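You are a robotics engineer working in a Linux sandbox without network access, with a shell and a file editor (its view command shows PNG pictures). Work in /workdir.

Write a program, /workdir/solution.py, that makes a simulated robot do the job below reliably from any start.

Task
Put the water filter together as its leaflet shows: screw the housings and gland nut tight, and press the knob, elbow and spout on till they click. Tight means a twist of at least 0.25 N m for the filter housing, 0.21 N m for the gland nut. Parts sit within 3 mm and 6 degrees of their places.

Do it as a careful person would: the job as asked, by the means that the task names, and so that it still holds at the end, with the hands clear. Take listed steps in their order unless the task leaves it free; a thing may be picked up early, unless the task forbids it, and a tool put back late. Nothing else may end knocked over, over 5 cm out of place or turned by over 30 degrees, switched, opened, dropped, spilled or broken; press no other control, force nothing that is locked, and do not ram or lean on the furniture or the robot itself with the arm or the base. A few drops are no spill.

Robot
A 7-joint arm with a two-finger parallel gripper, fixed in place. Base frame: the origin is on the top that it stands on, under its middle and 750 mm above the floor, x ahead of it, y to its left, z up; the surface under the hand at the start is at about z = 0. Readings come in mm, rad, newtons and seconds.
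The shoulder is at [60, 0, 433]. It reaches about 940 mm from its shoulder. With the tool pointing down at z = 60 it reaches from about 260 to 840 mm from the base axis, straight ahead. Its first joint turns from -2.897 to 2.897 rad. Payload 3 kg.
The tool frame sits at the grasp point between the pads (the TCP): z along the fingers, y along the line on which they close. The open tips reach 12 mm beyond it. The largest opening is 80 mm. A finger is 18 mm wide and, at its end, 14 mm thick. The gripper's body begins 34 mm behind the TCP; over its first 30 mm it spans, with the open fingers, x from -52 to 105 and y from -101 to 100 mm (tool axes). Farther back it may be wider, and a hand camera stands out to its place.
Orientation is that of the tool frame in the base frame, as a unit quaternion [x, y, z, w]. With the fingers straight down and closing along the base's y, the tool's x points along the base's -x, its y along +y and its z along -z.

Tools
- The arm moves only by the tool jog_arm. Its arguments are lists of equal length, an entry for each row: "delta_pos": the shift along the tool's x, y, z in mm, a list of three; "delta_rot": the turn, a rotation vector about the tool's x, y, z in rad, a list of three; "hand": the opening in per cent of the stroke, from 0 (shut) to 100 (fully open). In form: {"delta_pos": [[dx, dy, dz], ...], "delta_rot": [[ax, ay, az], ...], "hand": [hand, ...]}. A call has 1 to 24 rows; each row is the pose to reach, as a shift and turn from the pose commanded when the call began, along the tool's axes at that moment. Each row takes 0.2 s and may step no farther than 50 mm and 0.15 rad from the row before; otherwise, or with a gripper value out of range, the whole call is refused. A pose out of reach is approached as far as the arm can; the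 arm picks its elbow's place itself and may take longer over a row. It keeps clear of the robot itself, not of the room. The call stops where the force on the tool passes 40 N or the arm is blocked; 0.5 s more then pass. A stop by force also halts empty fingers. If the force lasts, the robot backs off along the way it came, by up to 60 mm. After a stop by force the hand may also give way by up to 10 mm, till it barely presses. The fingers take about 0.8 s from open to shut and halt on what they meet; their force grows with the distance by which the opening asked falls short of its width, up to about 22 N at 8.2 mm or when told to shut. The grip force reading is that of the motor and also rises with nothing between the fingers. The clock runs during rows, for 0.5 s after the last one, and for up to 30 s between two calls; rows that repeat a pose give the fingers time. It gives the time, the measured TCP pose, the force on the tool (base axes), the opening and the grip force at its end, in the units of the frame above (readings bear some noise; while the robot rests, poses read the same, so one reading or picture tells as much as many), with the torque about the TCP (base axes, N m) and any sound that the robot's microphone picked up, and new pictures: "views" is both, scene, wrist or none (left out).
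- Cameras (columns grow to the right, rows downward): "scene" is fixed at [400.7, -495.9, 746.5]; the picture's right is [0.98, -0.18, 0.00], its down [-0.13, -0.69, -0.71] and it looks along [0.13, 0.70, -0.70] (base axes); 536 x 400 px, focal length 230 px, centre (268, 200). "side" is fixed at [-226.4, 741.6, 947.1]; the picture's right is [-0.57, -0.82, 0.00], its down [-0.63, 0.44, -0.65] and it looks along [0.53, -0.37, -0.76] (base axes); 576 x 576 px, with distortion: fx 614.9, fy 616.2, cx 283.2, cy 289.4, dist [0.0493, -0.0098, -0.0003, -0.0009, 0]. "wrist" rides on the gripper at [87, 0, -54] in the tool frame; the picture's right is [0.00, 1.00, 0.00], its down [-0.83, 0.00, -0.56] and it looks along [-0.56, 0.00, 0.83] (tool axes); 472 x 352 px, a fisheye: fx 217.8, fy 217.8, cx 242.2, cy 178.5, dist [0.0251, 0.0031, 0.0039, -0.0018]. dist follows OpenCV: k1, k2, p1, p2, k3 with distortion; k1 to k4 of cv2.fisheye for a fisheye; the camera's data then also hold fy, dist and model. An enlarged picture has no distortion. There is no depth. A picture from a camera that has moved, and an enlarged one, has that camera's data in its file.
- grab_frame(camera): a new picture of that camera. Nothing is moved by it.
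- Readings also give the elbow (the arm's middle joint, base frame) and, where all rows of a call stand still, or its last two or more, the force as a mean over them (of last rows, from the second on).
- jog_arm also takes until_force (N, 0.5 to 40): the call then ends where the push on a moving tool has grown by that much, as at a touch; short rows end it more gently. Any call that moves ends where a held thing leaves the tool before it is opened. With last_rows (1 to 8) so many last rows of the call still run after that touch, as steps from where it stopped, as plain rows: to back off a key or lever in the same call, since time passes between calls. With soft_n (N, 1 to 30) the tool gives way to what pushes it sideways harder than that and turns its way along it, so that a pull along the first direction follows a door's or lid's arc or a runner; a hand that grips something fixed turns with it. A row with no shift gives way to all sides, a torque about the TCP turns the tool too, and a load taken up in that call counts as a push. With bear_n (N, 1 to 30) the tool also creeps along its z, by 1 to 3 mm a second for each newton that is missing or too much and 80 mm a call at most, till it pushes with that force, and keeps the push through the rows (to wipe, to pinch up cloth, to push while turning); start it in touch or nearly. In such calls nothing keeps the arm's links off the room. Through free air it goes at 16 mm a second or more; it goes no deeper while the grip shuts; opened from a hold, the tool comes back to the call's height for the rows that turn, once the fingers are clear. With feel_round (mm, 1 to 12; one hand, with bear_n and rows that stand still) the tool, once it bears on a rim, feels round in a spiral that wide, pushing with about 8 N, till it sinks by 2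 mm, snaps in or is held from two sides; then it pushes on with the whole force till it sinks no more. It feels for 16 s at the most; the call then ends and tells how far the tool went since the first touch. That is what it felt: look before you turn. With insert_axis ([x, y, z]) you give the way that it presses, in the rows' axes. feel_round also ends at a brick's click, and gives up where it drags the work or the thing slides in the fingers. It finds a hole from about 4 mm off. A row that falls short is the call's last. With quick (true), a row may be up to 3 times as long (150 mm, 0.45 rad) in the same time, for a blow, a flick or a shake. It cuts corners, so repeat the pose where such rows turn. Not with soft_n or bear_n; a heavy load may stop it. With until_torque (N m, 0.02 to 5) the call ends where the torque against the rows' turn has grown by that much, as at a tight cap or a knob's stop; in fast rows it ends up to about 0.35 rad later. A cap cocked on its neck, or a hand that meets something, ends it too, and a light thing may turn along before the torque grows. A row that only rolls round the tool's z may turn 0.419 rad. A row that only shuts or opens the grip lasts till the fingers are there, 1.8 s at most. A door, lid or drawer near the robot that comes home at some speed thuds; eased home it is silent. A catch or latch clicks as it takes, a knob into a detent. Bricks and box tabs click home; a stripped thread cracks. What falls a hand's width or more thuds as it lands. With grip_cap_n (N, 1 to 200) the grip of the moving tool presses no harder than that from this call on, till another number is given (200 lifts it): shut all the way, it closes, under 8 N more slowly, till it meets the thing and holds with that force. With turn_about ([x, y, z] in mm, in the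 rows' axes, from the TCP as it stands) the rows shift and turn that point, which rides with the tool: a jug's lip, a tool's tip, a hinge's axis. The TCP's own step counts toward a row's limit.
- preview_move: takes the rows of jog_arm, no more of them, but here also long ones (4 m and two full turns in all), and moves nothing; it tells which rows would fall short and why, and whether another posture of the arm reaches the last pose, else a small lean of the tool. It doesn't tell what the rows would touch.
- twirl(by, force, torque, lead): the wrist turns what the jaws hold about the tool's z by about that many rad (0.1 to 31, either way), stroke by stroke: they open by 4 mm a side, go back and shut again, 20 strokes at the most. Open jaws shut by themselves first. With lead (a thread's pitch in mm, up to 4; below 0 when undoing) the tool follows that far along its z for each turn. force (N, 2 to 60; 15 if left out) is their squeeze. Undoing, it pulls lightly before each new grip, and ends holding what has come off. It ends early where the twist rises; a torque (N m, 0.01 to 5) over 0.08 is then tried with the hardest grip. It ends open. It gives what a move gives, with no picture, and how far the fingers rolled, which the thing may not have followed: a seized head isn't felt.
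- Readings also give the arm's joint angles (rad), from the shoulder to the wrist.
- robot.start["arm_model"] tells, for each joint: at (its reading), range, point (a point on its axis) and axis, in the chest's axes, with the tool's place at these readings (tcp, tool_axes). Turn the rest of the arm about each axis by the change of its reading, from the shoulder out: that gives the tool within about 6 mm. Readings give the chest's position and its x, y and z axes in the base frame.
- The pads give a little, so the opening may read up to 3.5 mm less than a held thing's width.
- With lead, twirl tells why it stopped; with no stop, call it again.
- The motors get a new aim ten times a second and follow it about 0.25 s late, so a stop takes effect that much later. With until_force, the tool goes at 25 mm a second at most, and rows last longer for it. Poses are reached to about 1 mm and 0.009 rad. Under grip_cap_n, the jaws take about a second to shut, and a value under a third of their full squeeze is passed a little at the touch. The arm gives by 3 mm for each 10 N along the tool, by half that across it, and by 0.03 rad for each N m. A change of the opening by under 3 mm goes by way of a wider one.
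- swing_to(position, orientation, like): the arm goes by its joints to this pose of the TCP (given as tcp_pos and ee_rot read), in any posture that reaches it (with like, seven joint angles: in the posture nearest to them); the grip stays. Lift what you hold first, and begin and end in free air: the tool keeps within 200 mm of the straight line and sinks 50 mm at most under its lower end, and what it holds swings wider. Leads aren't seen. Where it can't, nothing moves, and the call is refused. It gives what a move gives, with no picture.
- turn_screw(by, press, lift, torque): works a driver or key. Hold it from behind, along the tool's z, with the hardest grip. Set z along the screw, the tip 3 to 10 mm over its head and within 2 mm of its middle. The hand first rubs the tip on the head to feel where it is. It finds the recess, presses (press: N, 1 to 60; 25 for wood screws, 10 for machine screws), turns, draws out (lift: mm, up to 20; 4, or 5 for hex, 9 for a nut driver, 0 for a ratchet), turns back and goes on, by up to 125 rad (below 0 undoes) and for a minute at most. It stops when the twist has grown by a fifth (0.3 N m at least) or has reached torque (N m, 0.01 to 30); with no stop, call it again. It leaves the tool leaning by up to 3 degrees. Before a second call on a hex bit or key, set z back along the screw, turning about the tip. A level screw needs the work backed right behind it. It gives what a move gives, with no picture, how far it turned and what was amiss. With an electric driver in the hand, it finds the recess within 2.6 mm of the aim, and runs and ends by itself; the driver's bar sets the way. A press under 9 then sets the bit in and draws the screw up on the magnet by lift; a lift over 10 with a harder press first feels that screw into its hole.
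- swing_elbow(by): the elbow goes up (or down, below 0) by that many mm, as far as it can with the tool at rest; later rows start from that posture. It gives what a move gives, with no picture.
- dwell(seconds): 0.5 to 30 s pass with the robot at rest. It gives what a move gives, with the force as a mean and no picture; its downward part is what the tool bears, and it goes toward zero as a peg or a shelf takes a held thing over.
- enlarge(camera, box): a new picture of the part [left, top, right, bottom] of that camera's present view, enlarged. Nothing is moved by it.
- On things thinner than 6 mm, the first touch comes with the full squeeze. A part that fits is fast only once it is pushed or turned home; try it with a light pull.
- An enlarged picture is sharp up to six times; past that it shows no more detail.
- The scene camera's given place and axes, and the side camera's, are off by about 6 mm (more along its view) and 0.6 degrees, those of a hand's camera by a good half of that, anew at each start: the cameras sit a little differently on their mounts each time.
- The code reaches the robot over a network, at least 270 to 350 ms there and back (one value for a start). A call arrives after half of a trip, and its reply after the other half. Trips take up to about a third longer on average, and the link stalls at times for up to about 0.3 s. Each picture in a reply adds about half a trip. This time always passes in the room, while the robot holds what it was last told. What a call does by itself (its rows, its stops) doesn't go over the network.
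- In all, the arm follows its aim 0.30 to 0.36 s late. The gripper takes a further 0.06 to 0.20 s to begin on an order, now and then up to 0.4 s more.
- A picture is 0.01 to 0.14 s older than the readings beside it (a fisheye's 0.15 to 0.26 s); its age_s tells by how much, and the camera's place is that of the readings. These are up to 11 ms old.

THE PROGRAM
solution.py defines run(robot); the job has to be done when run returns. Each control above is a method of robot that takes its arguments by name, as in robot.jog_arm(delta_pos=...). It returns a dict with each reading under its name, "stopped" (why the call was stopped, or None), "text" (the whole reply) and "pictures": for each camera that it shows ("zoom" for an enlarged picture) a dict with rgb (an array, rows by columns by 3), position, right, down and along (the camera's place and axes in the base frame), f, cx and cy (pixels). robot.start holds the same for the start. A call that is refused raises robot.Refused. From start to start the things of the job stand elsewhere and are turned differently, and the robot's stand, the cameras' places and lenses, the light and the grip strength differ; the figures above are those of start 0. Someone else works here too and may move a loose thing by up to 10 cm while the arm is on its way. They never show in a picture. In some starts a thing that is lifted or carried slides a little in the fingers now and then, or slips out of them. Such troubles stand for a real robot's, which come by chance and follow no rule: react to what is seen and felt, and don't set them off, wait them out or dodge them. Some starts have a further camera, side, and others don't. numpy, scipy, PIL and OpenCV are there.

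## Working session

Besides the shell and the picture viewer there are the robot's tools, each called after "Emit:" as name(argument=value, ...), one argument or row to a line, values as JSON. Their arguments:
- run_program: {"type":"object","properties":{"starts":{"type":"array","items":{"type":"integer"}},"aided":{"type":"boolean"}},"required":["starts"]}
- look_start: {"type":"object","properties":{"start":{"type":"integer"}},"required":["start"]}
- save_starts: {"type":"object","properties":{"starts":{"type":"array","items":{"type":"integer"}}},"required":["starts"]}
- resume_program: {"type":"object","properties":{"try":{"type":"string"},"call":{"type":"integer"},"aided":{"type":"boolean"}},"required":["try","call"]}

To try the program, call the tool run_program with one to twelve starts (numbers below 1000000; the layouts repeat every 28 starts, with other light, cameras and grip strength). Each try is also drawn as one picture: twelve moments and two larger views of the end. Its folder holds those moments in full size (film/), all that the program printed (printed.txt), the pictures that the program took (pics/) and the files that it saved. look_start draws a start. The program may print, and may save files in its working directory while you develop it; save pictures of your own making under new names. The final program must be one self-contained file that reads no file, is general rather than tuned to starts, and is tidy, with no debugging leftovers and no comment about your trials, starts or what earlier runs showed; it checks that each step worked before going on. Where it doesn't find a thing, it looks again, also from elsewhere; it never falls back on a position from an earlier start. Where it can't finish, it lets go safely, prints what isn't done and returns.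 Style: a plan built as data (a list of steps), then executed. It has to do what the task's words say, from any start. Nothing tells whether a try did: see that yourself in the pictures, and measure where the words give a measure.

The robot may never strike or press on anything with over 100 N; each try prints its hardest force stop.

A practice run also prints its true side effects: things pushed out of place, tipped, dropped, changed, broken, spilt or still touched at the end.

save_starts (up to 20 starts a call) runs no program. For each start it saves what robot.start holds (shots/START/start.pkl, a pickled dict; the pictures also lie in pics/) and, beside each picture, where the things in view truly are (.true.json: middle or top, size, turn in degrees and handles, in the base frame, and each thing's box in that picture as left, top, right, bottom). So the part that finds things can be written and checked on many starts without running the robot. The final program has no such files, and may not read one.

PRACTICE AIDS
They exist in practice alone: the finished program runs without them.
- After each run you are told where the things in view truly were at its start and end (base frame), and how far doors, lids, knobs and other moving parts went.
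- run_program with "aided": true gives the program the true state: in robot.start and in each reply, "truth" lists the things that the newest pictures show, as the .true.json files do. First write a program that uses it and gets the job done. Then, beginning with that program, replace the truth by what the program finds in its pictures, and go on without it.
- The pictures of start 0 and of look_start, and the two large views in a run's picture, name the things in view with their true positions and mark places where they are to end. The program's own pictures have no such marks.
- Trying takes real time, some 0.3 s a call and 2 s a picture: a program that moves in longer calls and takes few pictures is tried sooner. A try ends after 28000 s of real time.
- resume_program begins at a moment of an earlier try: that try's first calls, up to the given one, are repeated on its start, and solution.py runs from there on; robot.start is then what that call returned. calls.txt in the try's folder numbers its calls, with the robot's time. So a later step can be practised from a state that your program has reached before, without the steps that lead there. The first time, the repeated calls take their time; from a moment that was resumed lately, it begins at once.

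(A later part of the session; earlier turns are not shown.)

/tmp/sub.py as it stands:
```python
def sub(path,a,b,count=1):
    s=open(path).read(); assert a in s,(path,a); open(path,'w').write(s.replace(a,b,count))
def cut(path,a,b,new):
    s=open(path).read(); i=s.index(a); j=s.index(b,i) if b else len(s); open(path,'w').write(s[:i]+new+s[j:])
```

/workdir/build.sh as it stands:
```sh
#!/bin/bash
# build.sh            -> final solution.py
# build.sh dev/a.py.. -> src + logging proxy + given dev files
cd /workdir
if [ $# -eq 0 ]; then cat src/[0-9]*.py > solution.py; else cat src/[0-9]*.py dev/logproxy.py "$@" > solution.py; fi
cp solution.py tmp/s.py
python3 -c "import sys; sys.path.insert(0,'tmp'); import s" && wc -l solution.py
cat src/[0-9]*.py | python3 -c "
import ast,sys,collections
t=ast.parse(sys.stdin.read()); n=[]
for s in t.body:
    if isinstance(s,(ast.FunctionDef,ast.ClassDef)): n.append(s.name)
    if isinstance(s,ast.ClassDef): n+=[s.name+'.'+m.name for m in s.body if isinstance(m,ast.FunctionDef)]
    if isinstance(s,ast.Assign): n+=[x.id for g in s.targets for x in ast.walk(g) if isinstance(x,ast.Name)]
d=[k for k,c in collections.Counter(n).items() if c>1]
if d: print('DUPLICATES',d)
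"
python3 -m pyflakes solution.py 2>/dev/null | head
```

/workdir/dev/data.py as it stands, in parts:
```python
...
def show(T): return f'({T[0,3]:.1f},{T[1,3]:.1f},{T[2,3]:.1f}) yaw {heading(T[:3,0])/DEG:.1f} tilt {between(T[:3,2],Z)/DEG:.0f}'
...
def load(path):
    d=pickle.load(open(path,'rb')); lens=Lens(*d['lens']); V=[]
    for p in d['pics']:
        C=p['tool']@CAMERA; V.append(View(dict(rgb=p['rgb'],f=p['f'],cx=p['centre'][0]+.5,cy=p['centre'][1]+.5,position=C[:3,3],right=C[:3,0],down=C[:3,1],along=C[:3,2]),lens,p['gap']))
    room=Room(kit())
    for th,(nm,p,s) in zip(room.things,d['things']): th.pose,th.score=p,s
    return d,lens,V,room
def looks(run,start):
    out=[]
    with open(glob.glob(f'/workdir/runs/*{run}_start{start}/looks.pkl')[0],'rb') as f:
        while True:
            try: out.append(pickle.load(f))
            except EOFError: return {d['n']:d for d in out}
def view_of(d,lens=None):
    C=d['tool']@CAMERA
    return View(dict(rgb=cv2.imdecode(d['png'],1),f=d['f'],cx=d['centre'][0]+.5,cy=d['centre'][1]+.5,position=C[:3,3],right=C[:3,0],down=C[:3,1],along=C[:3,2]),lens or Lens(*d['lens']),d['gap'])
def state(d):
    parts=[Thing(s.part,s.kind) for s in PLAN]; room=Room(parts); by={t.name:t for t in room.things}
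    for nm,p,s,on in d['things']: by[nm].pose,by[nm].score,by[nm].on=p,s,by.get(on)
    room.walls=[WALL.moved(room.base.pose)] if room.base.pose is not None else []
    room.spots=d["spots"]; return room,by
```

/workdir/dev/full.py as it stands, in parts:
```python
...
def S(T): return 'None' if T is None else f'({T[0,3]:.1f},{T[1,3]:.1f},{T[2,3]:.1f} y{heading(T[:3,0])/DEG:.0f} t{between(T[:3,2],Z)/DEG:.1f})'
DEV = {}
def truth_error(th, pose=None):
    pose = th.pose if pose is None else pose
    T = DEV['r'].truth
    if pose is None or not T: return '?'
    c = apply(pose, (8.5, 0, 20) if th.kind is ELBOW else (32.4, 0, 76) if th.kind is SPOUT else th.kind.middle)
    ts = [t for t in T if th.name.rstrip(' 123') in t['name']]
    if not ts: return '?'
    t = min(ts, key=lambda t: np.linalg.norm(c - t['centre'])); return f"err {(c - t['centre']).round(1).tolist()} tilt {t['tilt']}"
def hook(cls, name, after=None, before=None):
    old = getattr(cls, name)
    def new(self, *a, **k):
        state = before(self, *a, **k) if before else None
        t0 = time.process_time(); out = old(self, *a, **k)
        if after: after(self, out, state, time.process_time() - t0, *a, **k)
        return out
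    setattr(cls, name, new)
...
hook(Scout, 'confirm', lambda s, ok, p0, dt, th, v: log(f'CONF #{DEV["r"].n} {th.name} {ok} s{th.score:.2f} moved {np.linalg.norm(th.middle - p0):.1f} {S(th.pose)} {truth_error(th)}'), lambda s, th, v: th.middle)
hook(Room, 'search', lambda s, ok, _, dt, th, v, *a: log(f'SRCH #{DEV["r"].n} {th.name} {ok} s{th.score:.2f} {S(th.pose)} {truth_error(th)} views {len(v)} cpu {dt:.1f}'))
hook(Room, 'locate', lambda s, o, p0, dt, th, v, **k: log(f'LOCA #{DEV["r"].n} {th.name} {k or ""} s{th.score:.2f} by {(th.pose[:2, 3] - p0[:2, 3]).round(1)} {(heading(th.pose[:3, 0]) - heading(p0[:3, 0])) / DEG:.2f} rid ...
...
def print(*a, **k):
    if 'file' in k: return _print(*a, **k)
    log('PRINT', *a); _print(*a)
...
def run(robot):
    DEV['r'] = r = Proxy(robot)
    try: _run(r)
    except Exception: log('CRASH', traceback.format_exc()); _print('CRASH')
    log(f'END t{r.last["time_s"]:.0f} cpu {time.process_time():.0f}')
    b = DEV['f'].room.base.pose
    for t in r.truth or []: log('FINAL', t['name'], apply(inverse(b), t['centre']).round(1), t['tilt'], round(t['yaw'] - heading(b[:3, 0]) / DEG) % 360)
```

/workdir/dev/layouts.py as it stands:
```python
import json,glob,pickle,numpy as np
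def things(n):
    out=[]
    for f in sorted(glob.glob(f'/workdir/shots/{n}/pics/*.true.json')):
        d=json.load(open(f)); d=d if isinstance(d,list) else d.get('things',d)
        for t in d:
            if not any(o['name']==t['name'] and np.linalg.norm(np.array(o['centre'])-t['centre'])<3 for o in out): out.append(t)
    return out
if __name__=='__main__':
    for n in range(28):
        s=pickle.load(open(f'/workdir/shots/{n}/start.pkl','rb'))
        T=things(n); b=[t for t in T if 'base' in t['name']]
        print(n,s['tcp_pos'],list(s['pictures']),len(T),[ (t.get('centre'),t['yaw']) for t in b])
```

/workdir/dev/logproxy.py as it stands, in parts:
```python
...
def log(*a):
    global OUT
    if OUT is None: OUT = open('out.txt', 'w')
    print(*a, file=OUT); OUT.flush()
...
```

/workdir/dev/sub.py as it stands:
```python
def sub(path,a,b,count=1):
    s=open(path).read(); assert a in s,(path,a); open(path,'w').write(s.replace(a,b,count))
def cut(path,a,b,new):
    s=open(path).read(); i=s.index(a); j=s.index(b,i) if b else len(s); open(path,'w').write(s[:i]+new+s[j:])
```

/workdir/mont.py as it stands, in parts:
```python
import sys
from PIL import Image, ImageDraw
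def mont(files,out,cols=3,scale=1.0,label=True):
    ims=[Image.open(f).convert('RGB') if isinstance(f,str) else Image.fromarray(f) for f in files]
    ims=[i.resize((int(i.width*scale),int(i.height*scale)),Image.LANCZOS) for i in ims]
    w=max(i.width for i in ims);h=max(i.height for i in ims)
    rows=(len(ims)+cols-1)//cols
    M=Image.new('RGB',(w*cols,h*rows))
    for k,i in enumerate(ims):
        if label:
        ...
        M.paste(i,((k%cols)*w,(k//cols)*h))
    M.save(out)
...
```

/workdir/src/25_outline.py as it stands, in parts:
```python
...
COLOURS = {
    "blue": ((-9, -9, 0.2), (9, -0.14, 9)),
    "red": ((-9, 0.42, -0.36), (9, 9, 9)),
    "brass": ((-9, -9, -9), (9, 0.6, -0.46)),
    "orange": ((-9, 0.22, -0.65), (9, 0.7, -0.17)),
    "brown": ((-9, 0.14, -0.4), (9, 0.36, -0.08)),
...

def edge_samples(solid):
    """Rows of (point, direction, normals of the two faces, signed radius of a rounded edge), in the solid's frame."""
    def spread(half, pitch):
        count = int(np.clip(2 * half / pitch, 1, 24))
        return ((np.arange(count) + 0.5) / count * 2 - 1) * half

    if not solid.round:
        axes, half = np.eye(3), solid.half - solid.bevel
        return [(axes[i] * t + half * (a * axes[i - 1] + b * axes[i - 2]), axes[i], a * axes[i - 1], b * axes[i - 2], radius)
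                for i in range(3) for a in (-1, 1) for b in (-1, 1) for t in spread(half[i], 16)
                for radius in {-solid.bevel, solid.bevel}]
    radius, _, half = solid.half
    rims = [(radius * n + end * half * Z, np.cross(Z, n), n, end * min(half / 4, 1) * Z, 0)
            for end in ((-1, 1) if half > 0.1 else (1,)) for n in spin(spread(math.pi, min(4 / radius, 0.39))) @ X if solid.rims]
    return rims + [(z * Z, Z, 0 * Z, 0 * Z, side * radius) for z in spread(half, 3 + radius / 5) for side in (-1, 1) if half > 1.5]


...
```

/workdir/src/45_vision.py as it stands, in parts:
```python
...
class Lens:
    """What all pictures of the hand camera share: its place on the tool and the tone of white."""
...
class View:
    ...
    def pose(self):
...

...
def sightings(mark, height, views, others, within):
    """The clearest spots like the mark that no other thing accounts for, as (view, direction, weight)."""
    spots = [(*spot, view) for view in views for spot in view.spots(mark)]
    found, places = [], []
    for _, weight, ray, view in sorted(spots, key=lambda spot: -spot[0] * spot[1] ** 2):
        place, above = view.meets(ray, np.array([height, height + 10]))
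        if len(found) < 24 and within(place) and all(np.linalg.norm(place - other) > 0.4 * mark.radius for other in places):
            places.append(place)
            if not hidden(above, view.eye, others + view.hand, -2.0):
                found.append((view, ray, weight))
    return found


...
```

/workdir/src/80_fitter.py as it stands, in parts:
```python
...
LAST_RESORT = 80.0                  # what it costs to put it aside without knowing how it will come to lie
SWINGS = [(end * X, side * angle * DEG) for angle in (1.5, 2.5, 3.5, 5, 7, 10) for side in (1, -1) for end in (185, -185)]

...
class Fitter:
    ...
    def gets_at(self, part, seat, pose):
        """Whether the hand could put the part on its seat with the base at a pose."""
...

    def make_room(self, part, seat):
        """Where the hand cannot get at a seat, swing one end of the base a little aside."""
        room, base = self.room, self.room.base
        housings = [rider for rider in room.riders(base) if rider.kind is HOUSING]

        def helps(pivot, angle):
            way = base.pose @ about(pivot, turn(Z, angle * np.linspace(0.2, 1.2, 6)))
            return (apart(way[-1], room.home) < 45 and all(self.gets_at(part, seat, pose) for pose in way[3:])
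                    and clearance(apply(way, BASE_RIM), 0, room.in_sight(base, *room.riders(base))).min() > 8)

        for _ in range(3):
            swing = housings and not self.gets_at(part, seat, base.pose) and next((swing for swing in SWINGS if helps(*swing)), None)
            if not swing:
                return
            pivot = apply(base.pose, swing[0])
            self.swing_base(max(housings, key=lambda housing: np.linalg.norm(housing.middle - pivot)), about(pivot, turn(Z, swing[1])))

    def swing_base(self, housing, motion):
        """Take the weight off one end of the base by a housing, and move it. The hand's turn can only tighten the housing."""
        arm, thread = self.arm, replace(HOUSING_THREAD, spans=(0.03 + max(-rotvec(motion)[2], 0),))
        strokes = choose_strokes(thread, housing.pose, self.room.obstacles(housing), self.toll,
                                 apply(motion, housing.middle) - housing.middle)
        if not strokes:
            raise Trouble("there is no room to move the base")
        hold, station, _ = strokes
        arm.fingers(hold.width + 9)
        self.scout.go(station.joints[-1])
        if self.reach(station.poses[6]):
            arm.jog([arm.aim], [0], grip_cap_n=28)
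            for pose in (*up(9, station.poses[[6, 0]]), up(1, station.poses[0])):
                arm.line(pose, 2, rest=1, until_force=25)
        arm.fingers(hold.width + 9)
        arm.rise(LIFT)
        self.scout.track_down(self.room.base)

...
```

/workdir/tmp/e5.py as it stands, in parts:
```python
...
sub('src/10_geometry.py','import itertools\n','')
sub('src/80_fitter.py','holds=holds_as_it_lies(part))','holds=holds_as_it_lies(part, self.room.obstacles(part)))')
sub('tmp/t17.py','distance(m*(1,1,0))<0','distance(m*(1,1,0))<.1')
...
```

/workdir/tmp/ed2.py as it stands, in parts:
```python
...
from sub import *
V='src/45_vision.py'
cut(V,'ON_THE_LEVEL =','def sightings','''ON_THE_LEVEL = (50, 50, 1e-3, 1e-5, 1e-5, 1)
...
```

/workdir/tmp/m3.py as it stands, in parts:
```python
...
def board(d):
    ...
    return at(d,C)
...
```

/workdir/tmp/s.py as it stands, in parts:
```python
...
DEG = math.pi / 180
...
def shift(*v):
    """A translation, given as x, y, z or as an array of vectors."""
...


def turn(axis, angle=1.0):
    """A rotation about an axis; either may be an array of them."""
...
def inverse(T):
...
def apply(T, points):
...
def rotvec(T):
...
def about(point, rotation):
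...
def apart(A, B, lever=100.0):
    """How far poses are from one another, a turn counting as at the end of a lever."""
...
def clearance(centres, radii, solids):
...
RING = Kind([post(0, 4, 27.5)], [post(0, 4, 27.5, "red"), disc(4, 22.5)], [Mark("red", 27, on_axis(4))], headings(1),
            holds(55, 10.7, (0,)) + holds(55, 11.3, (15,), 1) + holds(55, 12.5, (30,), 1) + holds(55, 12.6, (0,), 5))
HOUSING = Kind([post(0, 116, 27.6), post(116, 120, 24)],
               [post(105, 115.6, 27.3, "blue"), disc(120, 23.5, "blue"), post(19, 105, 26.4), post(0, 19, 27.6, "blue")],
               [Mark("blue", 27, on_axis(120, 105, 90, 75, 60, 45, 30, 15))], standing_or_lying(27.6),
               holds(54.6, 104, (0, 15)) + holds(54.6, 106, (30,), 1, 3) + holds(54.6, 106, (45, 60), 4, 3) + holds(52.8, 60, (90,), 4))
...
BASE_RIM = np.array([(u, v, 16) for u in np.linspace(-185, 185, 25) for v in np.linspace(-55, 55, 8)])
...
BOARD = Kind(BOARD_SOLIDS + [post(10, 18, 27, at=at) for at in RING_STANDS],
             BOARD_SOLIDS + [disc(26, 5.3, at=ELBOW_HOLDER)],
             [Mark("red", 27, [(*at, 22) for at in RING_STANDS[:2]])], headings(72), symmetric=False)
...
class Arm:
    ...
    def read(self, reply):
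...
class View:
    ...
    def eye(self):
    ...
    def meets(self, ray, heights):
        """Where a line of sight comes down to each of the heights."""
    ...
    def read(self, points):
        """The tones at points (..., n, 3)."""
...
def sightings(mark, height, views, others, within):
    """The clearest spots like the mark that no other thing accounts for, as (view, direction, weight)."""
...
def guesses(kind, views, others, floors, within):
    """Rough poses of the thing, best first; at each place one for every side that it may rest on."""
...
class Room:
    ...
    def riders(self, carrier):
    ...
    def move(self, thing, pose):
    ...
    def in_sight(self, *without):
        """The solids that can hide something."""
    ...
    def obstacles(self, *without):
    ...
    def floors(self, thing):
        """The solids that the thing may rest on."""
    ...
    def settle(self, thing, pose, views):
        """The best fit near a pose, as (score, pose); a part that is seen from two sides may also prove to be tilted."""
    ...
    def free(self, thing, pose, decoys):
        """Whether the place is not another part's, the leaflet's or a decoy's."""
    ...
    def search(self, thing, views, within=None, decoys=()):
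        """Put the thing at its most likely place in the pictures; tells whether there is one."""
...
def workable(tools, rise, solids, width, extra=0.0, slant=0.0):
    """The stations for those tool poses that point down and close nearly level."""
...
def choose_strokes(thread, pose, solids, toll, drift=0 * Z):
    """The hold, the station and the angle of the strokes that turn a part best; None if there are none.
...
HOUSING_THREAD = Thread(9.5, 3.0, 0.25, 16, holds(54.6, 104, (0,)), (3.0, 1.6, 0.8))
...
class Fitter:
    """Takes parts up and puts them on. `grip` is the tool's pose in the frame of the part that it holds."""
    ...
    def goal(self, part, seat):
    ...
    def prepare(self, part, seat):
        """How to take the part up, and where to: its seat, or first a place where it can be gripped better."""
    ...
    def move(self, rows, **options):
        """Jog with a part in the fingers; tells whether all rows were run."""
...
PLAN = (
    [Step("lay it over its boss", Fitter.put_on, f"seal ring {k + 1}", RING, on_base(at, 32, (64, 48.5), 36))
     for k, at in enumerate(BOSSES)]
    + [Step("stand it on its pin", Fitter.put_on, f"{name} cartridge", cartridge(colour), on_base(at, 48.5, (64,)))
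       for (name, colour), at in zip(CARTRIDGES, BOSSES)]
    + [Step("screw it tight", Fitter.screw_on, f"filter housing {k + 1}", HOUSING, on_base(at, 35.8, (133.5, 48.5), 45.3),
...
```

```bash
cd /workdir; cat > tmp/t31.py <<'E'
import sys,re; sys.path.insert(0,'dev')
from data import *
for d in sorted(glob.glob('runs/03[1-9]_*')+glob.glob('runs/04*')):
    try: txt=open(d+'/out.txt').read().splitlines()
    except Exception: continue
    ev=[]; n=0
    for i,l in enumerate(txt):
        m=re.match(r'\s+#(\d+)',l)
        if m: n=int(m[1]); last=l
        if 'slipped out' in l: ev.append((n,re.search(r'the (.*) slipped',l)[1],re.search(r' p (\S+)',last)[1]))
    if not ev: continue
    L=[]
    with open(d+'/looks.pkl','rb') as f:
        while True:
            try: l=pickle.load(f); l.pop('png'); L.append(l)
            except EOFError: break
    for n,name,p in ev:
        nx=[l for l in L if l['n']>n+2 and l['truth']]
        if not nx: print(d,n,name,p); continue
        l=nx[0]; b=l['things'][0][1]; tcp=np.array([float(x) for x in p.split(',')])
        ts=[t for t in l['truth'] if name.rstrip(' 123') in t['name']]
        t=min(ts,key=lambda t:np.linalg.norm((np.array(t['centre'])-tcp)[:2]))
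        print(d[5:],n,name,'tcp(base)',apply(inverse(b),tcp).round(),'landed',apply(inverse(b),t['centre']).round(),t['tilt'], 'nowhere' if any('nowhere' in x for x in txt) else '')
E
python3 tmp/t31.py
```

```text
033_start10 719 inlet elbow tcp(base) [302.  19.  53.] landed [320.  31.  18.] 90 
033_start12 281 filter housing 3 tcp(base) [-144. -155.  179.] landed [-132. -154.   60.] 0 
033_start19 639 gland nut tcp(base) [450.  61.  44.] landed [448.  61.  12.] 22 
033_start19 671 gland nut tcp(base) [450.  62.  44.] landed [446.  62.  12.] 22 
033_start19 842 valve knob tcp(base) [221.  23. 162.] landed [303.  25.  24.] 86 
033_start19 940 valve knob tcp(base) [388.  24. 100.] landed [332.  46.  24.] 86 
033_start3 592 inlet elbow tcp(base) [-129.  138.  163.] landed [-53. 206.   9.] 59 
041_start14 442 gland nut tcp(base) [338. 200.  91.] landed [333. 195.   7.] 0 
041_start7 374 gland nut tcp(base) [304. 167. 187.] landed [409. 324.   7.] 0 
041_start7 565 inlet elbow tcp(base) [177.  70. 210.] landed [325.  51.  18.] 90 
041_start7 612 inlet elbow tcp(base) [ 39. 152. 158.] landed [117.  81.   8.] 90 
041_start8 679 inlet elbow tcp(base) [200. 133. 144.] landed [227. 153.   8.] 90 
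041_start8 712 inlet elbow tcp(base) [331. 202. 137.] landed [286.  71.   8.] 90 
044_start31 378 gland nut tcp(base) [185. 174. 201.] landed [143. 181.   7.] 0 
044_start45 65 seal ring 1 tcp(base) [ 15.  91. 168.] landed [ 69. 135.   2.] 180 
044_start45 175 white cartridge tcp(base) [-137.   38.  172.] landed [-100.   -0.   91.] 180 
044_start45 578 valve spindle tcp(base) [361.  34. 165.] landed [416.  38.  17.] 90 
044_start51 99 seal ring 3 tcp(base) [ 66.  -1. 107.] landed [64. -1. 42.] 18 nowhere
```

```bash
cd /workdir; python3 - <<'E'
import sys; sys.path.insert(0,'dev')
from sub import sub
sub('src/45_vision.py','''    found, places = [], []
    for _, weight''','''    found, places, others = [], [], [solid for solid in others if may_pass_for(solid.colour, mark.colour)]
    for _, weight''')
sub('src/25_outline.py','''def edge_samples(solid):''','''def may_pass_for(colour, other):
    """Whether a colour is unknown, or has tones in common with another."""
    (low, high), (other_low, other_high) = COLOURS[colour], COLOURS[other]
    return colour is None or (np.maximum(low, other_low) < np.minimum(high, other_high)).all()


def edge_samples(solid):''')
E
./build.sh; cat > tmp/t32.py <<'E'
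import sys; sys.path.insert(0,'dev')
from data import *
L=looks('044',51)
for ks in ((119,124),(128,132),[k for k in sorted(L) if 133<k<=164]):
    room,by=state(L[ks[-1]]); lens=Lens(*L[ks[-1]]['lens']); V=[view_of(L[k],lens) for k in ks]
    p=by['seal ring 3']; t=time.time(); ok=room.search(p,V); print(len(V),ok,p.score,show(p.pose),p.middle,time.time()-t)
    if ok:
        f=Fitter.__new__(Fitter); f.room=room; f.shunned=[]
        class A: joints=L[ks[-1]]['joints']
        class Sc: rng=np.random.default_rng(0)
        f.arm=A; f.scout=Sc
        try:
            c=f.prepare(p,PLAN[2].seat); print('cost',c.cost,c.goal.seat.on,c.hold.tool[:3,3],show(c.pose@c.hold.tool),(c.pose@c.hold.tool)[:3,1])
        except Trouble as e: print(e)
E
python3 tmp/t32.py
```

```text
1980 solution.py
2 True 0.8192848771590395 (184.3,-190.4,39.5) yaw -4.6 tilt 18 [ 183.7  -190.47   41.38] 0.2418661117553711
cost 13.17476627976353 base [ 0.   0.  11.3] (180.9,-190.8,50.2) yaw 176.4 tilt 176 [0.06 1.   0.06]
2 True 0.7576087645205092 (184.8,-190.1,39.3) yaw -1.7 tilt 16 [ 184.25 -190.17   41.24] 0.27567386627197266
cost 12.925766054952884 base [ 0.   0.  11.3] (181.7,-190.5,50.2) yaw 179.0 tilt 177 [0.02 1.   0.05]
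20 False 0.0 (183.1,-191.1,0.0) yaw 85.2 tilt 0 [ 183.1  -191.06    2.  ] 0.9917840957641602
```

```bash
cd /workdir; cat > tmp/t33.py <<'E'
import sys; sys.path.insert(0,'dev')
from data import *
L=looks('044',51)
for ks in ([k for k in sorted(L) if 133<k<=164],[k for k in sorted(L) if 165<k<=198]):
    room,by=state(L[ks[-1]]); lens=Lens(*L[ks[-1]]['lens']); V=[view_of(L[k],lens) for k in ks]
    p=by['seal ring 3']
    for v,ray,w in sightings(RING.marks[0],4,V,room.in_sight(p),room.in_reach): print('  sight',v.meets(ray,np.array(42.)),w)
    for g in guesses(RING,V,room.in_sight(p),room.floors(p),room.in_reach)[:8]:
        s_,q=room.settle(p,g,V); print(show(g),room.free(p,g,()),round(s_,2),show(q))
E
python3 tmp/t33.py
```

```text
  sight [574.42 264.77  42.  ] 1.0
  sight [563.88 276.22  42.  ] 1.0
  sight [673.42 146.01  42.  ] 1.0
  sight [562.01 275.56  42.  ] 1.0
  sight [323.26 -96.07  42.  ] 0.5958013
(592.2,261.1,0.0) yaw 0.0 tilt 0 True 0.09 (592.8,263.1,-0.0) yaw 0.0 tilt 0
(558.7,302.9,0.0) yaw 0.0 tilt 0 True 0.13 (560.7,303.5,0.0) yaw 0.0 tilt 0
(563.3,279.1,0.0) yaw 0.0 tilt 0 True 0.13 (568.0,277.8,-0.0) yaw 0.0 tilt 0
(329.6,-95.4,32.0) yaw 0.0 tilt 0 True 0.1 (330.6,-93.3,32.0) yaw 0.0 tilt 0
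(678.4,163.6,0.0) yaw 0.0 tilt 0 True 0.09 (679.5,169.1,0.0) yaw 0.0 tilt 0
  sight [562.3  282.56  42.  ] 1.0
  sight [571.06 265.18  42.  ] 1.0
  sight [565.21 274.22  42.  ] 1.0
  sight [674.37 153.17  42.  ] 1.0
  sight [ 191.79 -205.4    42.  ] 0.70712775
(581.6,259.4,0.0) yaw 0.0 tilt 0 True 0.12 (582.6,261.1,0.0) yaw 0.0 tilt 0
(573.9,279.9,0.0) yaw 0.0 tilt 0 True 0.12 (576.7,286.6,-0.5) yaw 0.0 tilt 2
(566.3,294.5,0.0) yaw 0.0 tilt 0 True 0.1 (565.4,295.7,-0.0) yaw 0.0 tilt 0
(186.8,-198.6,32.0) yaw 0.0 tilt 0 True 0.47 (185.6,-190.7,37.8) yaw -0.7 tilt 14
(686.2,164.0,0.0) yaw 0.0 tilt 0 True 0.1 (690.6,162.6,0.0) yaw 0.0 tilt 0
```

```bash
cd /workdir; python3 - <<'E'
import sys; sys.path.insert(0,'dev')
from sub import sub
s=open('src/80_fitter.py').read()
a=s.index('    def make_room(self'); b=s.index('    def swing_base(self')
s=s[:a]+'''    def make_room(self, part, seat):
        """Where the hand cannot get at a seat, move the base a little aside, first one end and then the other."""
        room, base = self.room, self.room.base
        housings = [rider for rider in room.riders(base) if rider.kind is HOUSING]

        def helps(pose):
            return (apart(pose, room.home) < 40 and all(self.gets_at(part, seat, close) for close in pose @ MISSES)
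                    and clearance(apply(pose[None], BASE_RIM), 0, room.in_sight(base, *room.riders(base)))[0] > 10)

        if not housings or self.gets_at(part, seat, base.pose):
            return
        goal = next(filter(helps, base.pose @ SIDESTEPS), base.pose)
        for end in np.outer((-185, 185) * 3, X):
            pivot, left = apply(base.pose, -end), apply(inverse(base.pose) @ goal, end)[1]
            if abs(left) > 4:
                housing = max(housings, key=lambda housing: np.linalg.norm(housing.middle - pivot))
                self.swing_base(housing, about(pivot, turn(Z, left / end[0] / 2)))

'''+s[b:]
a=s.index('SWINGS = '); b=s.index('\n',a)
s=s[:a]+'''SIDESTEPS = np.array([shift(0, side * step, 0) @ turn(Z, angle * DEG)
                      for step in range(8, 38, 3) for angle in (0, 1.5, -1.5, 3, -3) for side in (1, -1)])
MISSES = np.array([np.eye(4), shift(0, 6, 0), shift(0, -6, 0), turn(Z, DEG), turn(Z, -DEG)])      # of a base that is moved'''+s[b:]
open('src/80_fitter.py','w').write(s)
E
./build.sh; cat tmp/t24.py | head -40; ls -d runs/*start29 runs/*start57 runs/*start1
```

```text
1983 solution.py
import sys; sys.path.insert(0,'/workdir/tmp'); sys.path.insert(0,'/workdir/dev')
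from t7 import *
f,parts=room_of(1); room=f.room
b0=room.base.pose
for s,q in list(zip(PLAN,parts))[:12]: q.on=room.base; q.pose=b0@s.seat.pose
step,p=PLAN[12],parts[12]
for piv,ang in [(185,-a) for a in (0,1,2,3,4,5,6,7,8,10,12)]:
    room.move(room.base,b0@about(piv*X,turn(Z,ang*DEG)))
    solids=room.obstacles(p); goal=f.goal(p,step.seat); out=[]
    for h in p.kind.holds:
        pl=workable(goal.poses@h.tool,goal.rise,solids,h.width)
        if pl: out.append(f'{lean(h)}w{h.width}:{pl[0].cost:.0f}')
    print(piv,ang,goal.poses[0,:2,3].round(),out,clearance(apply(room.base.pose[None], BASE_RIM), 0, room.in_sight(room.base, *room.riders(room.base))))
runs/024_start1
runs/025_start1
runs/042_start29
runs/043_start29
runs/044_start57
```

```bash
cd /workdir; cat > tmp/t34.py <<'E'
import sys; sys.path.insert(0,'dev')
from data import *
for run,st in (('044',57),('043',29)):
  try: L=looks(run,st)
  except Exception as e: print(e); continue
  ks=[k for k in sorted(L) if L[k]['step']=='valve knob']
  if not ks: print('no knob step'); continue
  d=L[ks[-1]]
  for dx,dy,da in ((0,0,0),(5,-3,1),(-5,3,-1),(-8,-4,0)):
    room,by=state(d); room.board.kind=BOARD; room.move(room.base,shift(dx,dy,0)@room.base.pose@turn(Z,da*DEG)); room.home=room.base.pose
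    f=Fitter.__new__(Fitter); f.room=room; f.shunned=[]
    class A: joints=d['joints']
    class Sc: rng=np.random.default_rng(0)
    f.arm=A; f.scout=Sc
    def sw(housing,motion):
        thread=replace(HOUSING_THREAD, spans=(0.03 + max(-rotvec(motion)[2], 0),))
        s=choose_strokes(thread, housing.pose, room.obstacles(housing), f.toll, apply(motion, housing.middle) - housing.middle)
        room.move(room.base,motion@room.base.pose); print('   swing',housing.name,s and round(s[1].cost),show(room.base.pose))
    f.swing_base=sw
    t=time.time(); print(st,show(room.base.pose),show(room.leaflet.pose)); f.make_room(by['inlet elbow'],PLAN[12].seat); print('  cpu',round(time.time()-t,1))
    p=by['inlet elbow']
    try:
        c=f.prepare(p,PLAN[12].seat); print('  cost',round(c.cost),c.goal.seat.on,c.hold.width)
    except Trouble as e: print(e)
    goal=f.goal(p,PLAN[12].seat); solids=room.obstacles(p)
    print('  ',[f'{round(math.degrees(math.acos(np.clip(-h.tool[2,2],-1,1))))}w{h.width}:{pl[0].cost:.0f}' for h in p.kind.holds for pl in [workable(goal.poses@h.tool,goal.rise,solids,h.width)] if pl])
E
python3 tmp/t34.py
```

```text
57 (287.6,214.3,0.0) yaw -0.3 tilt 0 (368.4,503.2,0.0) yaw -4.4 tilt 0
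   swing filter housing 1 5 (287.8,223.4,0.0) yaw -3.1 tilt 0
   swing filter housing 3 3 (288.1,237.3,0.0) yaw 1.2 tilt 0
  cpu 4.1
  cost 54  33
   ['65w33:14']
57 (292.6,211.3,0.0) yaw 0.7 tilt 0 (368.4,503.2,0.0) yaw -4.4 tilt 0
   swing filter housing 1 5 (292.8,223.4,0.0) yaw -3.1 tilt 0
   swing filter housing 3 3 (292.9,240.3,0.0) yaw 2.2 tilt 0
  cpu 4.8
  cost 54  33
   ['65w33:14']
57 (282.6,217.3,0.0) yaw -1.3 tilt 0 (368.4,503.2,0.0) yaw -4.4 tilt 0
   swing filter housing 1 5 (282.8,222.8,0.0) yaw -3.0 tilt 0
   swing filter housing 3 2 (283.0,228.3,0.0) yaw -1.3 tilt 0
  cpu 1.2
  cost 55  33
   ['65w33:14']
57 (279.6,210.3,0.0) yaw -0.3 tilt 0 (368.4,503.2,0.0) yaw -4.4 tilt 0
   swing filter housing 1 6 (279.9,221.2,0.0) yaw -3.7 tilt 0
   swing filter housing 3 3 (280.2,227.3,0.0) yaw -1.8 tilt 0
  cpu 2.9
  cost 55  33
   ['65w33:14']
29 (288.9,215.0,-0.0) yaw -0.2 tilt 0 (377.1,507.1,-0.0) yaw -4.4 tilt 0
   swing filter housing 1 5 (289.2,224.4,-0.0) yaw -3.1 tilt 0
   swing filter housing 3 2 (289.4,228.9,-0.0) yaw -1.7 tilt 0
  cpu 2.4
  cost 62  33
   ['65w33:14']
29 (293.9,212.0,-0.0) yaw 0.8 tilt 0 (377.1,507.1,-0.0) yaw -4.4 tilt 0
   swing filter housing 1 5 (294.1,223.8,-0.0) yaw -2.8 tilt 0
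   swing filter housing 3 2 (294.2,225.9,-0.0) yaw -2.2 tilt 0
  cpu 2.3
  cost 63  33
   ['65w33:14']
29 (283.9,218.0,-0.0) yaw -1.2 tilt 0 (377.1,507.1,-0.0) yaw -4.4 tilt 0
   swing filter housing 1 5 (284.2,224.4,-0.0) yaw -3.1 tilt 0
  cpu 0.8
  cost 62  33
   ['65w33:14']
29 (280.9,211.0,-0.0) yaw -0.2 tilt 0 (377.1,507.1,-0.0) yaw -4.4 tilt 0
   swing filter housing 1 6 (281.3,222.8,-0.0) yaw -3.8 tilt 0
   swing filter housing 3 2 (281.5,224.9,-0.0) yaw -3.2 tilt 0
  cpu 2.6
  cost 62  33
   ['65w33:13']
```

```bash
cd /workdir; cat src/50_planner.py; grep -n "STAND\b" -A6 src/20_kinematics.py | head -40
```

```text
# ---------------------------------------------------------------- planning postures and ways

LOW_CLUTTER = box((-2000, 2000), (-2000, 2000), (-500, 70))      # where unknown things may stand


@dataclass
class Station:
    """A short path of the tool, from where it works out to free air, with joints for each pose."""
    index: int
    poses: np.ndarray
    joints: np.ndarray
    cost: float


def posture_cost(q, solids, balls):
    """How cramped each posture is; infinite where it may not be taken."""
    cost = np.full(len(q), np.inf)
    valid = joint_room(q) > 0.03
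    if valid.any():
        q = q[valid]
        room, own = arm_gaps(q, solids, balls)
        room = room.min(-1)
        tight = (6 * np.exp(-(room - 12) / 12) + 6 * np.exp(-(own - 7) / 10) + 4 * np.exp(-joint_room(q) / 0.12)
                 + 6 * np.exp(-joint_room(q) / 0.04) + 3 * np.exp(-(q[:, 3] - 0.6) / 0.2) + q[:, 2] ** 2 * (0.8 + 2 * np.exp(-np.abs(q[:, 1]) / 0.15)))
        cost[valid] = np.where((room > 12) & (own > 7), tight, np.inf)
    return cost


def hand_cost(poses, solids, gap):
    """How cramped the hand is at each pose; infinite where it would touch."""
    balls, body = hand_balls(gap), len(HAND_BALLS)
    centres = apply(poses, balls[:, :3])
    back = gaps(centres[:, :body], balls[:body, 3], solids + STAND[:2])
    tips = gaps(centres[:, body:], balls[body:, 3], solids + [ROUND_PLATE, STAND[1]])
    cost = (8 * np.exp(-(back - 3) / 5) + 3 * np.exp(-tips / 3)).sum(-1)
    return np.where((back.min(-1) > 3) & (tips.min(-1) > 0.3), cost, np.inf)


def stations(paths, solids, gap, extra=0.0, most=160):
    """The best ways for the arm to run any of the paths (n, k, 4, 4), cheapest first."""
    cost = np.zeros(len(paths)) + extra
    for poses in (paths[:, :1], paths):
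        free = np.flatnonzero(np.isfinite(cost))
        if len(free):
            cost[free] += hand_cost(poses[free].reshape(-1, 4, 4), solids, gap).reshape(len(free), -1).max(-1) / 2
    free = np.flatnonzero(np.isfinite(cost))
    if not len(free):
        return []
    balls = hand_balls(gap)[::3]
    q, index = postures(paths[free, 0], int(np.clip(900 // len(free), 24, 120)))
    index = free[index]
    track, worst = q[:, None], posture_cost(q, solids, balls)
    for k in range(1, paths.shape[1] + 1):
        total = worst + cost[index]
        keep = np.argsort(total)[:min(np.isfinite(total).sum(), 4 * most if k < paths.shape[1] else most)]
        track, worst, index = track[keep], worst[keep], index[keep]
        if k < paths.shape[1] and len(keep):
            track = np.concatenate([track, follow(track[:, -1], paths[index, k])[:, None]], 1)
            worst = np.maximum(worst, posture_cost(track[:, -1], solids, balls))
    return [Station(i, paths[i], joints, c + cost[i]) for i, joints, c in zip(index, track, worst)]


def travel(a, b):
    """A measure of the way between postures."""
    return np.linalg.norm(a - b, axis=-1)


def route(start, goal, solids, balls, rng):
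    """Postures to pass through from start to goal, along straight lines of the joints; None if there are none."""
    def slack(q):
        hand = gaps(apply(link_frames(q)[:, 7], balls[:, :3]), balls[:, 3], solids + STAND[:2] + [LOW_CLUTTER])
        return np.column_stack([hand, *arm_gaps(q, solids, balls)])

    ends = np.array([start, goal])
    given = slack(ends) - 1.5
    wanted = np.append(np.full(given.shape[1] - 1, 28), 16)

    def clear(q):
        grown = given + 30 * travel(q[:, None], ends)[..., None]
        return (slack(q) > np.minimum(grown.min(1), wanted)).all(-1)

    def joined(a, b):
        q = np.linspace(a, b, int(travel(a, b) / 0.03) + 9)[1:]
        return clear(q[4::8]).all() and clear(q).all()

    if joined(start, goal):
        return [goal]
    for spread in (0.35, 0.7, 1.2):
        share = np.clip(rng.uniform(-0.3, 1.3, (700, 1)), 0, 1)
        q = start + share * (goal - start) + rng.normal(0, spread, (700, 7)) * rng.uniform(0.2, 1, (700, 1))
        q = np.clip(q, LOW + 0.1, HIGH - 0.1)
        nodes = np.concatenate([ends, q[clear(q)][:160]])
        toll = 0.3 + np.maximum(link_frames(nodes)[:, 7, 2, 3] - 250, 0) / 250
        rest = 1.6 * travel(nodes, goal)
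        queue, parent, tests = [(0.0, 0.0, 0, 0)], {}, 0
        while queue and tests < 500:
            _, spent, node, before = heapq.heappop(queue)
            tests += node not in parent
            if node in parent or (node and not joined(nodes[before], nodes[node])):
                continue
            parent[node] = before
            if node == 1:
                way = [1]
                while parent[way[0]]:
                    way.insert(0, parent[way[0]])
                return list(nodes[way])
            for other, cost in enumerate(spent + travel(nodes, nodes[node]) + toll):
                heapq.heappush(queue, (cost + rest[other], cost, other, node))
    return None


def legs(start, goal):
    """Split a line of the joints into legs along which the tool keeps near its chord."""
    tool = link_frames(np.linspace(start, goal, 9))[:, 7, :3, 3]
    bow = np.linalg.norm(tool - np.linspace(tool[0], tool[-1], 9), axis=-1).max()
    if bow < 110 and tool[:, 2].min() > min(tool[0, 2], tool[-1, 2]) - 30:
        return [goal]
    middle = (start + goal) / 2
    return legs(start, middle) + legs(middle, goal)


def rows_along(start, way):
    """Tool poses, close enough to be rows, along the joint lines from start through the way."""
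    q = np.concatenate([np.linspace(a, b, 40) for a, b in zip([start, *way], way)])
    poses = link_frames(q)[:, 7]
    steps = np.maximum(apart(poses[:-1], poses[1:], 250) / 30, np.abs(np.diff(q, axis=0)).max(-1) / 0.13)
    done = np.concatenate([[0], np.cumsum(steps)])
    marks = np.linspace(0, done[-1], int(done[-1]) + 2)[1:]
    return link_frames(np.stack([np.interp(marks, done, column) for column in q.T], -1))[:, 7]


@dataclass
class Carry:
    """Rows that take a held part from over one station to over another."""
    cost: float
    pick: Station
    rows: np.ndarray
    place: Station


def carrying(picks, place, solids, balls, rng):
    """The best carry to a place from any of the picks, which differ only in the arm's posture; None if there is none.
    A jogged arm chooses its own elbow, so each posture is followed along the rows."""
    way = route(picks[0].joints[-1], place.joints[-1], solids, balls, rng)
    if way is None:
        return None
    rows, q = rows_along(picks[0].joints[-1], way), np.array([pick.joints[-1] for pick in picks])
    track = np.array([q := follow(q, pose) for pose in [*rows, *place.poses[::-1]]])
    cramp = posture_cost(track.reshape(-1, 7), solids, balls[::3]).reshape(len(track), -1)
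    costs = (place.cost - posture_cost(place.joints, solids, balls[::3]).max() + cramp[len(rows):].max(0)
             + 0.5 * cramp[:len(rows)].max(0) + 0.05 * len(rows) + [pick.cost for pick in picks])
    return Carry(costs.min(), picks[costs.argmin()], rows, place) if np.isfinite(costs.min()) else None


def unlike(postures, costs, count):
    """The indices of the cheapest few postures that differ well from one another."""
    chosen, costs = [], np.array(costs, float)
    while len(chosen) < count and np.isfinite(costs).any():
        chosen.append(costs.argmin())
        costs[travel(postures, postures[chosen[-1]]) < 0.9] = np.inf
    return chosen
13:STAND = [box((-200, 146), (-136, 211), (70, 100)), post(0, 70, 95), post(100, 1300, 30, at=(-160, 168)),
14-         post(100, 200, 72, at=(60, 0)), box((-95, 60), (-70, 70), (100, 185)), post(200, 433, 60, at=(60, 0))]
15-ROUND_PLATE = box((-207, 153), (-143, 218), (63, 107))      # where the controller lets no finger go
16-KEEP_OFF = 25.0       # the room that the controller keeps between the hand and the robot's own column
17-
18-ARM_BALLS = np.array([  # link, centre in the link's frame, radius
19-    (1, 0, -75, 0, 58), (1, 0, -30, 0, 60), (1, 0, -35, -70, 56),
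--
136:    own = np.minimum(clearance(centres[:, moving], radii[moving], STAND),
137:                     clearance(outer, outer_radii, STAND[2:]) - KEEP_OFF)
138-    for k in np.flatnonzero(near):
139-        own = np.minimum(own, (np.linalg.norm(outer - centres[:, k, None], axis=-1) - shunned - radii[k]).min(-1))
140-    return gaps(centres[:, moving], radii[moving], solids), own
```

```bash
cd /workdir; cat dev/only.py; cat > dev/only.py <<'E'
DEV['only'] = ['housing 1', 'housing 3', 'elbow']
def _after_swing(s, o, p0, dt, h, m): log(f'SWING by {h.name} wanted {S(m @ p0)} got {S(s.room.base.pose)} housing {truth_error(h)}')
hook(Fitter, 'swing_base', _after_swing, lambda s, h, m: s.room.base.pose)
E
sed -i "s/^    for t in r.truth or \[\]: log('FINAL'/    for t in (r.truth or []) if b is not None else []: log('FINAL'/" dev/full.py; sed -i "s/^hook(Room, 'search', /hook(Scout, 'search_base', lambda s, ok, _, dt, v: log(f'BASE {ok} {S(s.room.base.pose)} white {np.log(s.lens.white).round(2)}'))\nhook(Room, 'search', /" dev/full.py; ./build.sh dev/full.py dev/only.py
```

```text
DEV['only'] = ('spout', 'elbow')
2093 solution.py
```

Emit:
run_program(
  starts=[1,29,57,85],
  aided=true,
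)

```text
start 1: the program ran to its end; ended at 2180 s after 1123 calls; force stops 0; side effects: none; picture: runs/045_start1/film.png
truly, at the start (base frame, mm): seal ring middle [540.0, 170.0, 20.0], turned 0.0 degrees; white cartridge middle [220.0, 76.0, 43.0], turned -10.0 degrees; seal ring middle [620.0, 170.0, 20.0], turned 0.0 degrees; black cartridge middle [107.0, 340.0, 43.0], turned -126.0 degrees; seal ring middle [700.0, 170.0, 20.0], turned 0.0 degrees; orange cartridge middle [377.0, 315.0, 43.0], turned -53.0 degrees; valve spindle middle [570.0, 75.0, 22.0], turned -100.0 degrees; filter housing middle [-133.0, 342.0, 60.0], turned 51.0 degrees; filter housing middle [252.0, 341.0, 60.0], turned 157.0 degrees; filter housing middle [46.0, 450.0, 60.0], turned -91.0 degrees; gland nut middle [630.0, 469.0, 7.0], turned 119.0 degrees; valve knob middle [648.0, 417.0, 10.0], turned -173.0 degrees; swivel spout middle [662.0, 335.0, 86.0], turned -90.0 degrees; inlet elbow middle [750.0, 148.0, 11.0], turned 102.0 degrees; filter base middle [290.0, 215.0, 32.0], turned 0.0 degrees; filter parts board middle [620.0, 252.0, 22.0], turned 0.0 degrees
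truly, at the end (base frame, mm): seal ring middle [540.0, 170.0, 20.0], turned 0.0 degrees; white cartridge middle [220.0, 76.0, 43.0], turned -10.0 degrees; seal ring middle [620.0, 170.0, 20.0], turned 0.0 degrees; black cartridge middle [107.0, 340.0, 43.0], turned -126.0 degrees; seal ring middle [700.0, 170.0, 20.0], turned 0.0 degrees; orange cartridge middle [377.0, 315.0, 43.0], turned -53.0 degrees; valve spindle middle [570.0, 75.0, 22.0], turned -100.0 degrees; filter housing middle [354.0, 215.0, 96.0], turned -19.0 degrees; filter housing middle [252.0, 341.0, 60.0], turned 157.0 degrees; filter housing middle [190.0, 215.0, 96.0], turned -61.0 degrees; gland nut middle [630.0, 469.0, 7.0], turned 119.0 degrees; valve knob middle [648.0, 417.0, 10.0], turned -173.0 degrees; swivel spout middle [662.0, 335.0, 86.0], turned -90.0 degrees; inlet elbow middle [46.0, 449.0, 8.0], turned -124.0 degrees; water filter leaflet middle [373.0, 507.0, 133.0], turned -4.0 degrees; filler cap middle [-240.0, 320.0, 8.0], turned 0.0 degrees
inlet elbow: no grip on the inlet elbow suits its seat
inlet elbow: no grip on the inlet elbow suits its seat
inlet elbow: no grip on the inlet elbow suits its seat
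inlet elbow: no grip on the inlet elbow suits its seat
Stopped: the inlet elbow has been tried 4 times
Not done: inlet elbow, press it in
Not done: swivel spout, press it in

start 29: the program ran to its end; ended at 2023 s after 1088 calls; force stops 0; side effects: none; picture: runs/045_start29/film.png
truly, at the start (base frame, mm): seal ring middle [540.0, 170.0, 20.0], turned 0.0 degrees; white cartridge middle [220.0, 76.0, 43.0], turned -10.0 degrees; seal ring middle [620.0, 170.0, 20.0], turned 0.0 degrees; black cartridge middle [107.0, 340.0, 43.0], turned -126.0 degrees; seal ring middle [700.0, 170.0, 20.0], turned 0.0 degrees; orange cartridge middle [377.0, 315.0, 43.0], turned -53.0 degrees; valve spindle middle [570.0, 75.0, 22.0], turned -100.0 degrees; filter housing middle [-133.0, 342.0, 60.0], turned 51.0 degrees; filter housing middle [252.0, 341.0, 60.0], turned 157.0 degrees; filter housing middle [46.0, 450.0, 60.0], turned -91.0 degrees; gland nut middle [630.0, 469.0, 7.0], turned 119.0 degrees; valve knob middle [648.0, 417.0, 10.0], turned -173.0 degrees; swivel spout middle [662.0, 335.0, 86.0], turned -90.0 degrees; inlet elbow middle [750.0, 148.0, 11.0], turned 102.0 degrees; filter parts board middle [620.0, 252.0, 22.0], turned 0.0 degrees
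truly, at the end (base frame, mm): seal ring middle [540.0, 170.0, 20.0], turned 0.0 degrees; white cartridge middle [220.0, 76.0, 43.0], turned -10.0 degrees; seal ring middle [620.0, 170.0, 20.0], turned 0.0 degrees; black cartridge middle [107.0, 340.0, 43.0], turned -126.0 degrees; seal ring middle [700.0, 170.0, 20.0], turned 0.0 degrees; orange cartridge middle [377.0, 315.0, 43.0], turned -53.0 degrees; valve spindle middle [570.0, 75.0, 22.0], turned -100.0 degrees; filter housing middle [-133.0, 342.0, 60.0], turned 51.0 degrees; filter housing middle [354.0, 214.0, 96.0], turned 127.0 degrees; filter housing middle [190.0, 213.0, 96.0], turned -60.0 degrees; gland nut middle [630.0, 469.0, 7.0], turned 119.0 degrees; valve knob middle [648.0, 417.0, 10.0], turned -173.0 degrees; swivel spout middle [662.0, 335.0, 86.0], turned -90.0 degrees; inlet elbow middle [47.0, 450.0, 8.0], turned -159.0 degrees; water filter leaflet middle [373.0, 507.0, 133.0], turned -4.0 degrees; filler cap middle [-240.0, 320.0, 8.0], turned 0.0 degrees
inlet elbow: no grip on the inlet elbow suits its seat
inlet elbow: no grip on the inlet elbow suits its seat
inlet elbow: no grip on the inlet elbow suits its seat
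inlet elbow: no grip on the inlet elbow suits its seat
Stopped: the inlet elbow has been tried 4 times
Not done: inlet elbow, press it in
Not done: swivel spout, press it in

start 57: the program ran to its end; ended at 1773 s after 843 calls; force stops 0; side effects: none; picture: runs/045_start57/film.png
truly, at the start (base frame, mm): seal ring middle [540.0, 170.0, 20.0], turned 0.0 degrees; white cartridge middle [219.0, 76.0, 43.0], turned -10.0 degrees; seal ring middle [620.0, 170.0, 20.0], turned 0.0 degrees; black cartridge middle [107.0, 340.0, 43.0], turned -126.0 degrees; seal ring middle [700.0, 170.0, 20.0], turned 0.0 degrees; orange cartridge middle [377.0, 316.0, 43.0], turned -53.0 degrees; valve spindle middle [570.0, 75.0, 22.0], turned -100.0 degrees; filter housing middle [-134.0, 342.0, 60.0], turned 51.0 degrees; filter housing middle [251.0, 341.0, 60.0], turned 157.0 degrees; filter housing middle [46.0, 450.0, 60.0], turned -91.0 degrees; gland nut middle [630.0, 470.0, 7.0], turned 119.0 degrees; valve knob middle [647.0, 417.0, 10.0], turned -173.0 degrees; swivel spout middle [662.0, 335.0, 86.0], turned -90.0 degrees; inlet elbow middle [750.0, 148.0, 11.0], turned 102.0 degrees; water filter leaflet middle [373.0, 507.0, 133.0], turned -4.0 degrees; filter base middle [290.0, 215.0, 32.0], turned 0.0 degrees
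truly, at the end (base frame, mm): seal ring middle [540.0, 170.0, 20.0], turned 0.0 degrees; white cartridge middle [219.0, 76.0, 43.0], turned -10.0 degrees; seal ring middle [620.0, 170.0, 20.0], turned 0.0 degrees; black cartridge middle [107.0, 340.0, 43.0], turned -126.0 degrees; seal ring middle [700.0, 170.0, 20.0], turned 0.0 degrees; orange cartridge middle [377.0, 316.0, 43.0], turned -53.0 degrees; valve spindle middle [570.0, 75.0, 22.0], turned -100.0 degrees; filter housing middle [354.0, 215.0, 96.0], turned -34.0 degrees; filter housing middle [251.0, 341.0, 60.0], turned 157.0 degrees; filter housing middle [190.0, 215.0, 96.0], turned -61.0 degrees; gland nut middle [630.0, 470.0, 7.0], turned 119.0 degrees; valve knob middle [647.0, 417.0, 10.0], turned -173.0 degrees; swivel spout middle [662.0, 335.0, 86.0], turned -90.0 degrees; inlet elbow middle [46.0, 449.0, 8.0], turned -116.0 degrees; water filter leaflet middle [373.0, 507.0, 133.0], turned -4.0 degrees; filler cap middle [-240.0, 320.0, 8.0], turned 0.0 degrees
inlet elbow: no grip on the inlet elbow suits its seat
inlet elbow: no grip on the inlet elbow suits its seat
inlet elbow: no grip on the inlet elbow suits its seat
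inlet elbow: no grip on the inlet elbow suits its seat
Stopped: the inlet elbow has been tried 4 times
Not done: inlet elbow, press it in
Not done: swivel spout, press it in

start 85: the program ran to its end; ended at 1532 s after 692 calls; force stops 0; side effects: none; picture: runs/045_start85/film.png
truly, at the start (base frame, mm): seal ring middle [540.0, 170.0, 20.0], turned 0.0 degrees; white cartridge middle [220.0, 76.0, 43.0], turned -10.0 degrees; seal ring middle [620.0, 170.0, 20.0], turned 0.0 degrees; black cartridge middle [107.0, 340.0, 43.0], turned -126.0 degrees; seal ring middle [700.0, 170.0, 20.0], turned 0.0 degrees; orange cartridge middle [377.0, 315.0, 43.0], turned -53.0 degrees; valve spindle middle [570.0, 75.0, 22.0], turned -100.0 degrees; filter housing middle [-133.0, 342.0, 60.0], turned 51.0 degrees; filter housing middle [252.0, 341.0, 60.0], turned 157.0 degrees; filter housing middle [46.0, 450.0, 60.0], turned -91.0 degrees; gland nut middle [630.0, 469.0, 7.0], turned 119.0 degrees; valve knob middle [648.0, 417.0, 10.0], turned -173.0 degrees; swivel spout middle [662.0, 335.0, 86.0], turned -90.0 degrees; inlet elbow middle [750.0, 148.0, 11.0], turned 102.0 degrees; water filter leaflet middle [373.0, 507.0, 133.0], turned -4.0 degrees; filter base middle [290.0, 215.0, 32.0], turned 0.0 degrees
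truly, at the end (base frame, mm): seal ring middle [540.0, 170.0, 20.0], turned 0.0 degrees; white cartridge middle [220.0, 76.0, 43.0], turned -10.0 degrees; seal ring middle [620.0, 170.0, 20.0], turned 0.0 degrees; black cartridge middle [107.0, 340.0, 43.0], turned -126.0 degrees; seal ring middle [700.0, 170.0, 20.0], turned 0.0 degrees; orange cartridge middle [377.0, 315.0, 43.0], turned -53.0 degrees; valve spindle middle [570.0, 75.0, 22.0], turned -100.0 degrees; filter housing middle [353.0, 215.0, 96.0], turned -19.0 degrees; filter housing middle [252.0, 341.0, 60.0], turned 157.0 degrees; filter housing middle [189.0, 214.0, 96.0], turned -61.0 degrees; gland nut middle [630.0, 469.0, 7.0], turned 119.0 degrees; valve knob middle [648.0, 417.0, 10.0], turned -173.0 degrees; swivel spout middle [662.0, 335.0, 86.0], turned -90.0 degrees; inlet elbow middle [47.0, 450.0, 8.0], turned -114.0 degrees; water filter leaflet middle [373.0, 507.0, 133.0], turned -4.0 degrees; filter base middle [289.0, 215.0, 32.0], turned 0.0 degrees
inlet elbow: no grip on the inlet elbow suits its seat
inlet elbow: the inlet elbow slipped out of the fingers
inlet elbow: no grip on the inlet elbow suits its seat
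inlet elbow: no grip on the inlet elbow suits its seat
Stopped: the inlet elbow has been tried 4 times
Not done: inlet elbow, press it in
Not done: swivel spout, press it in
```

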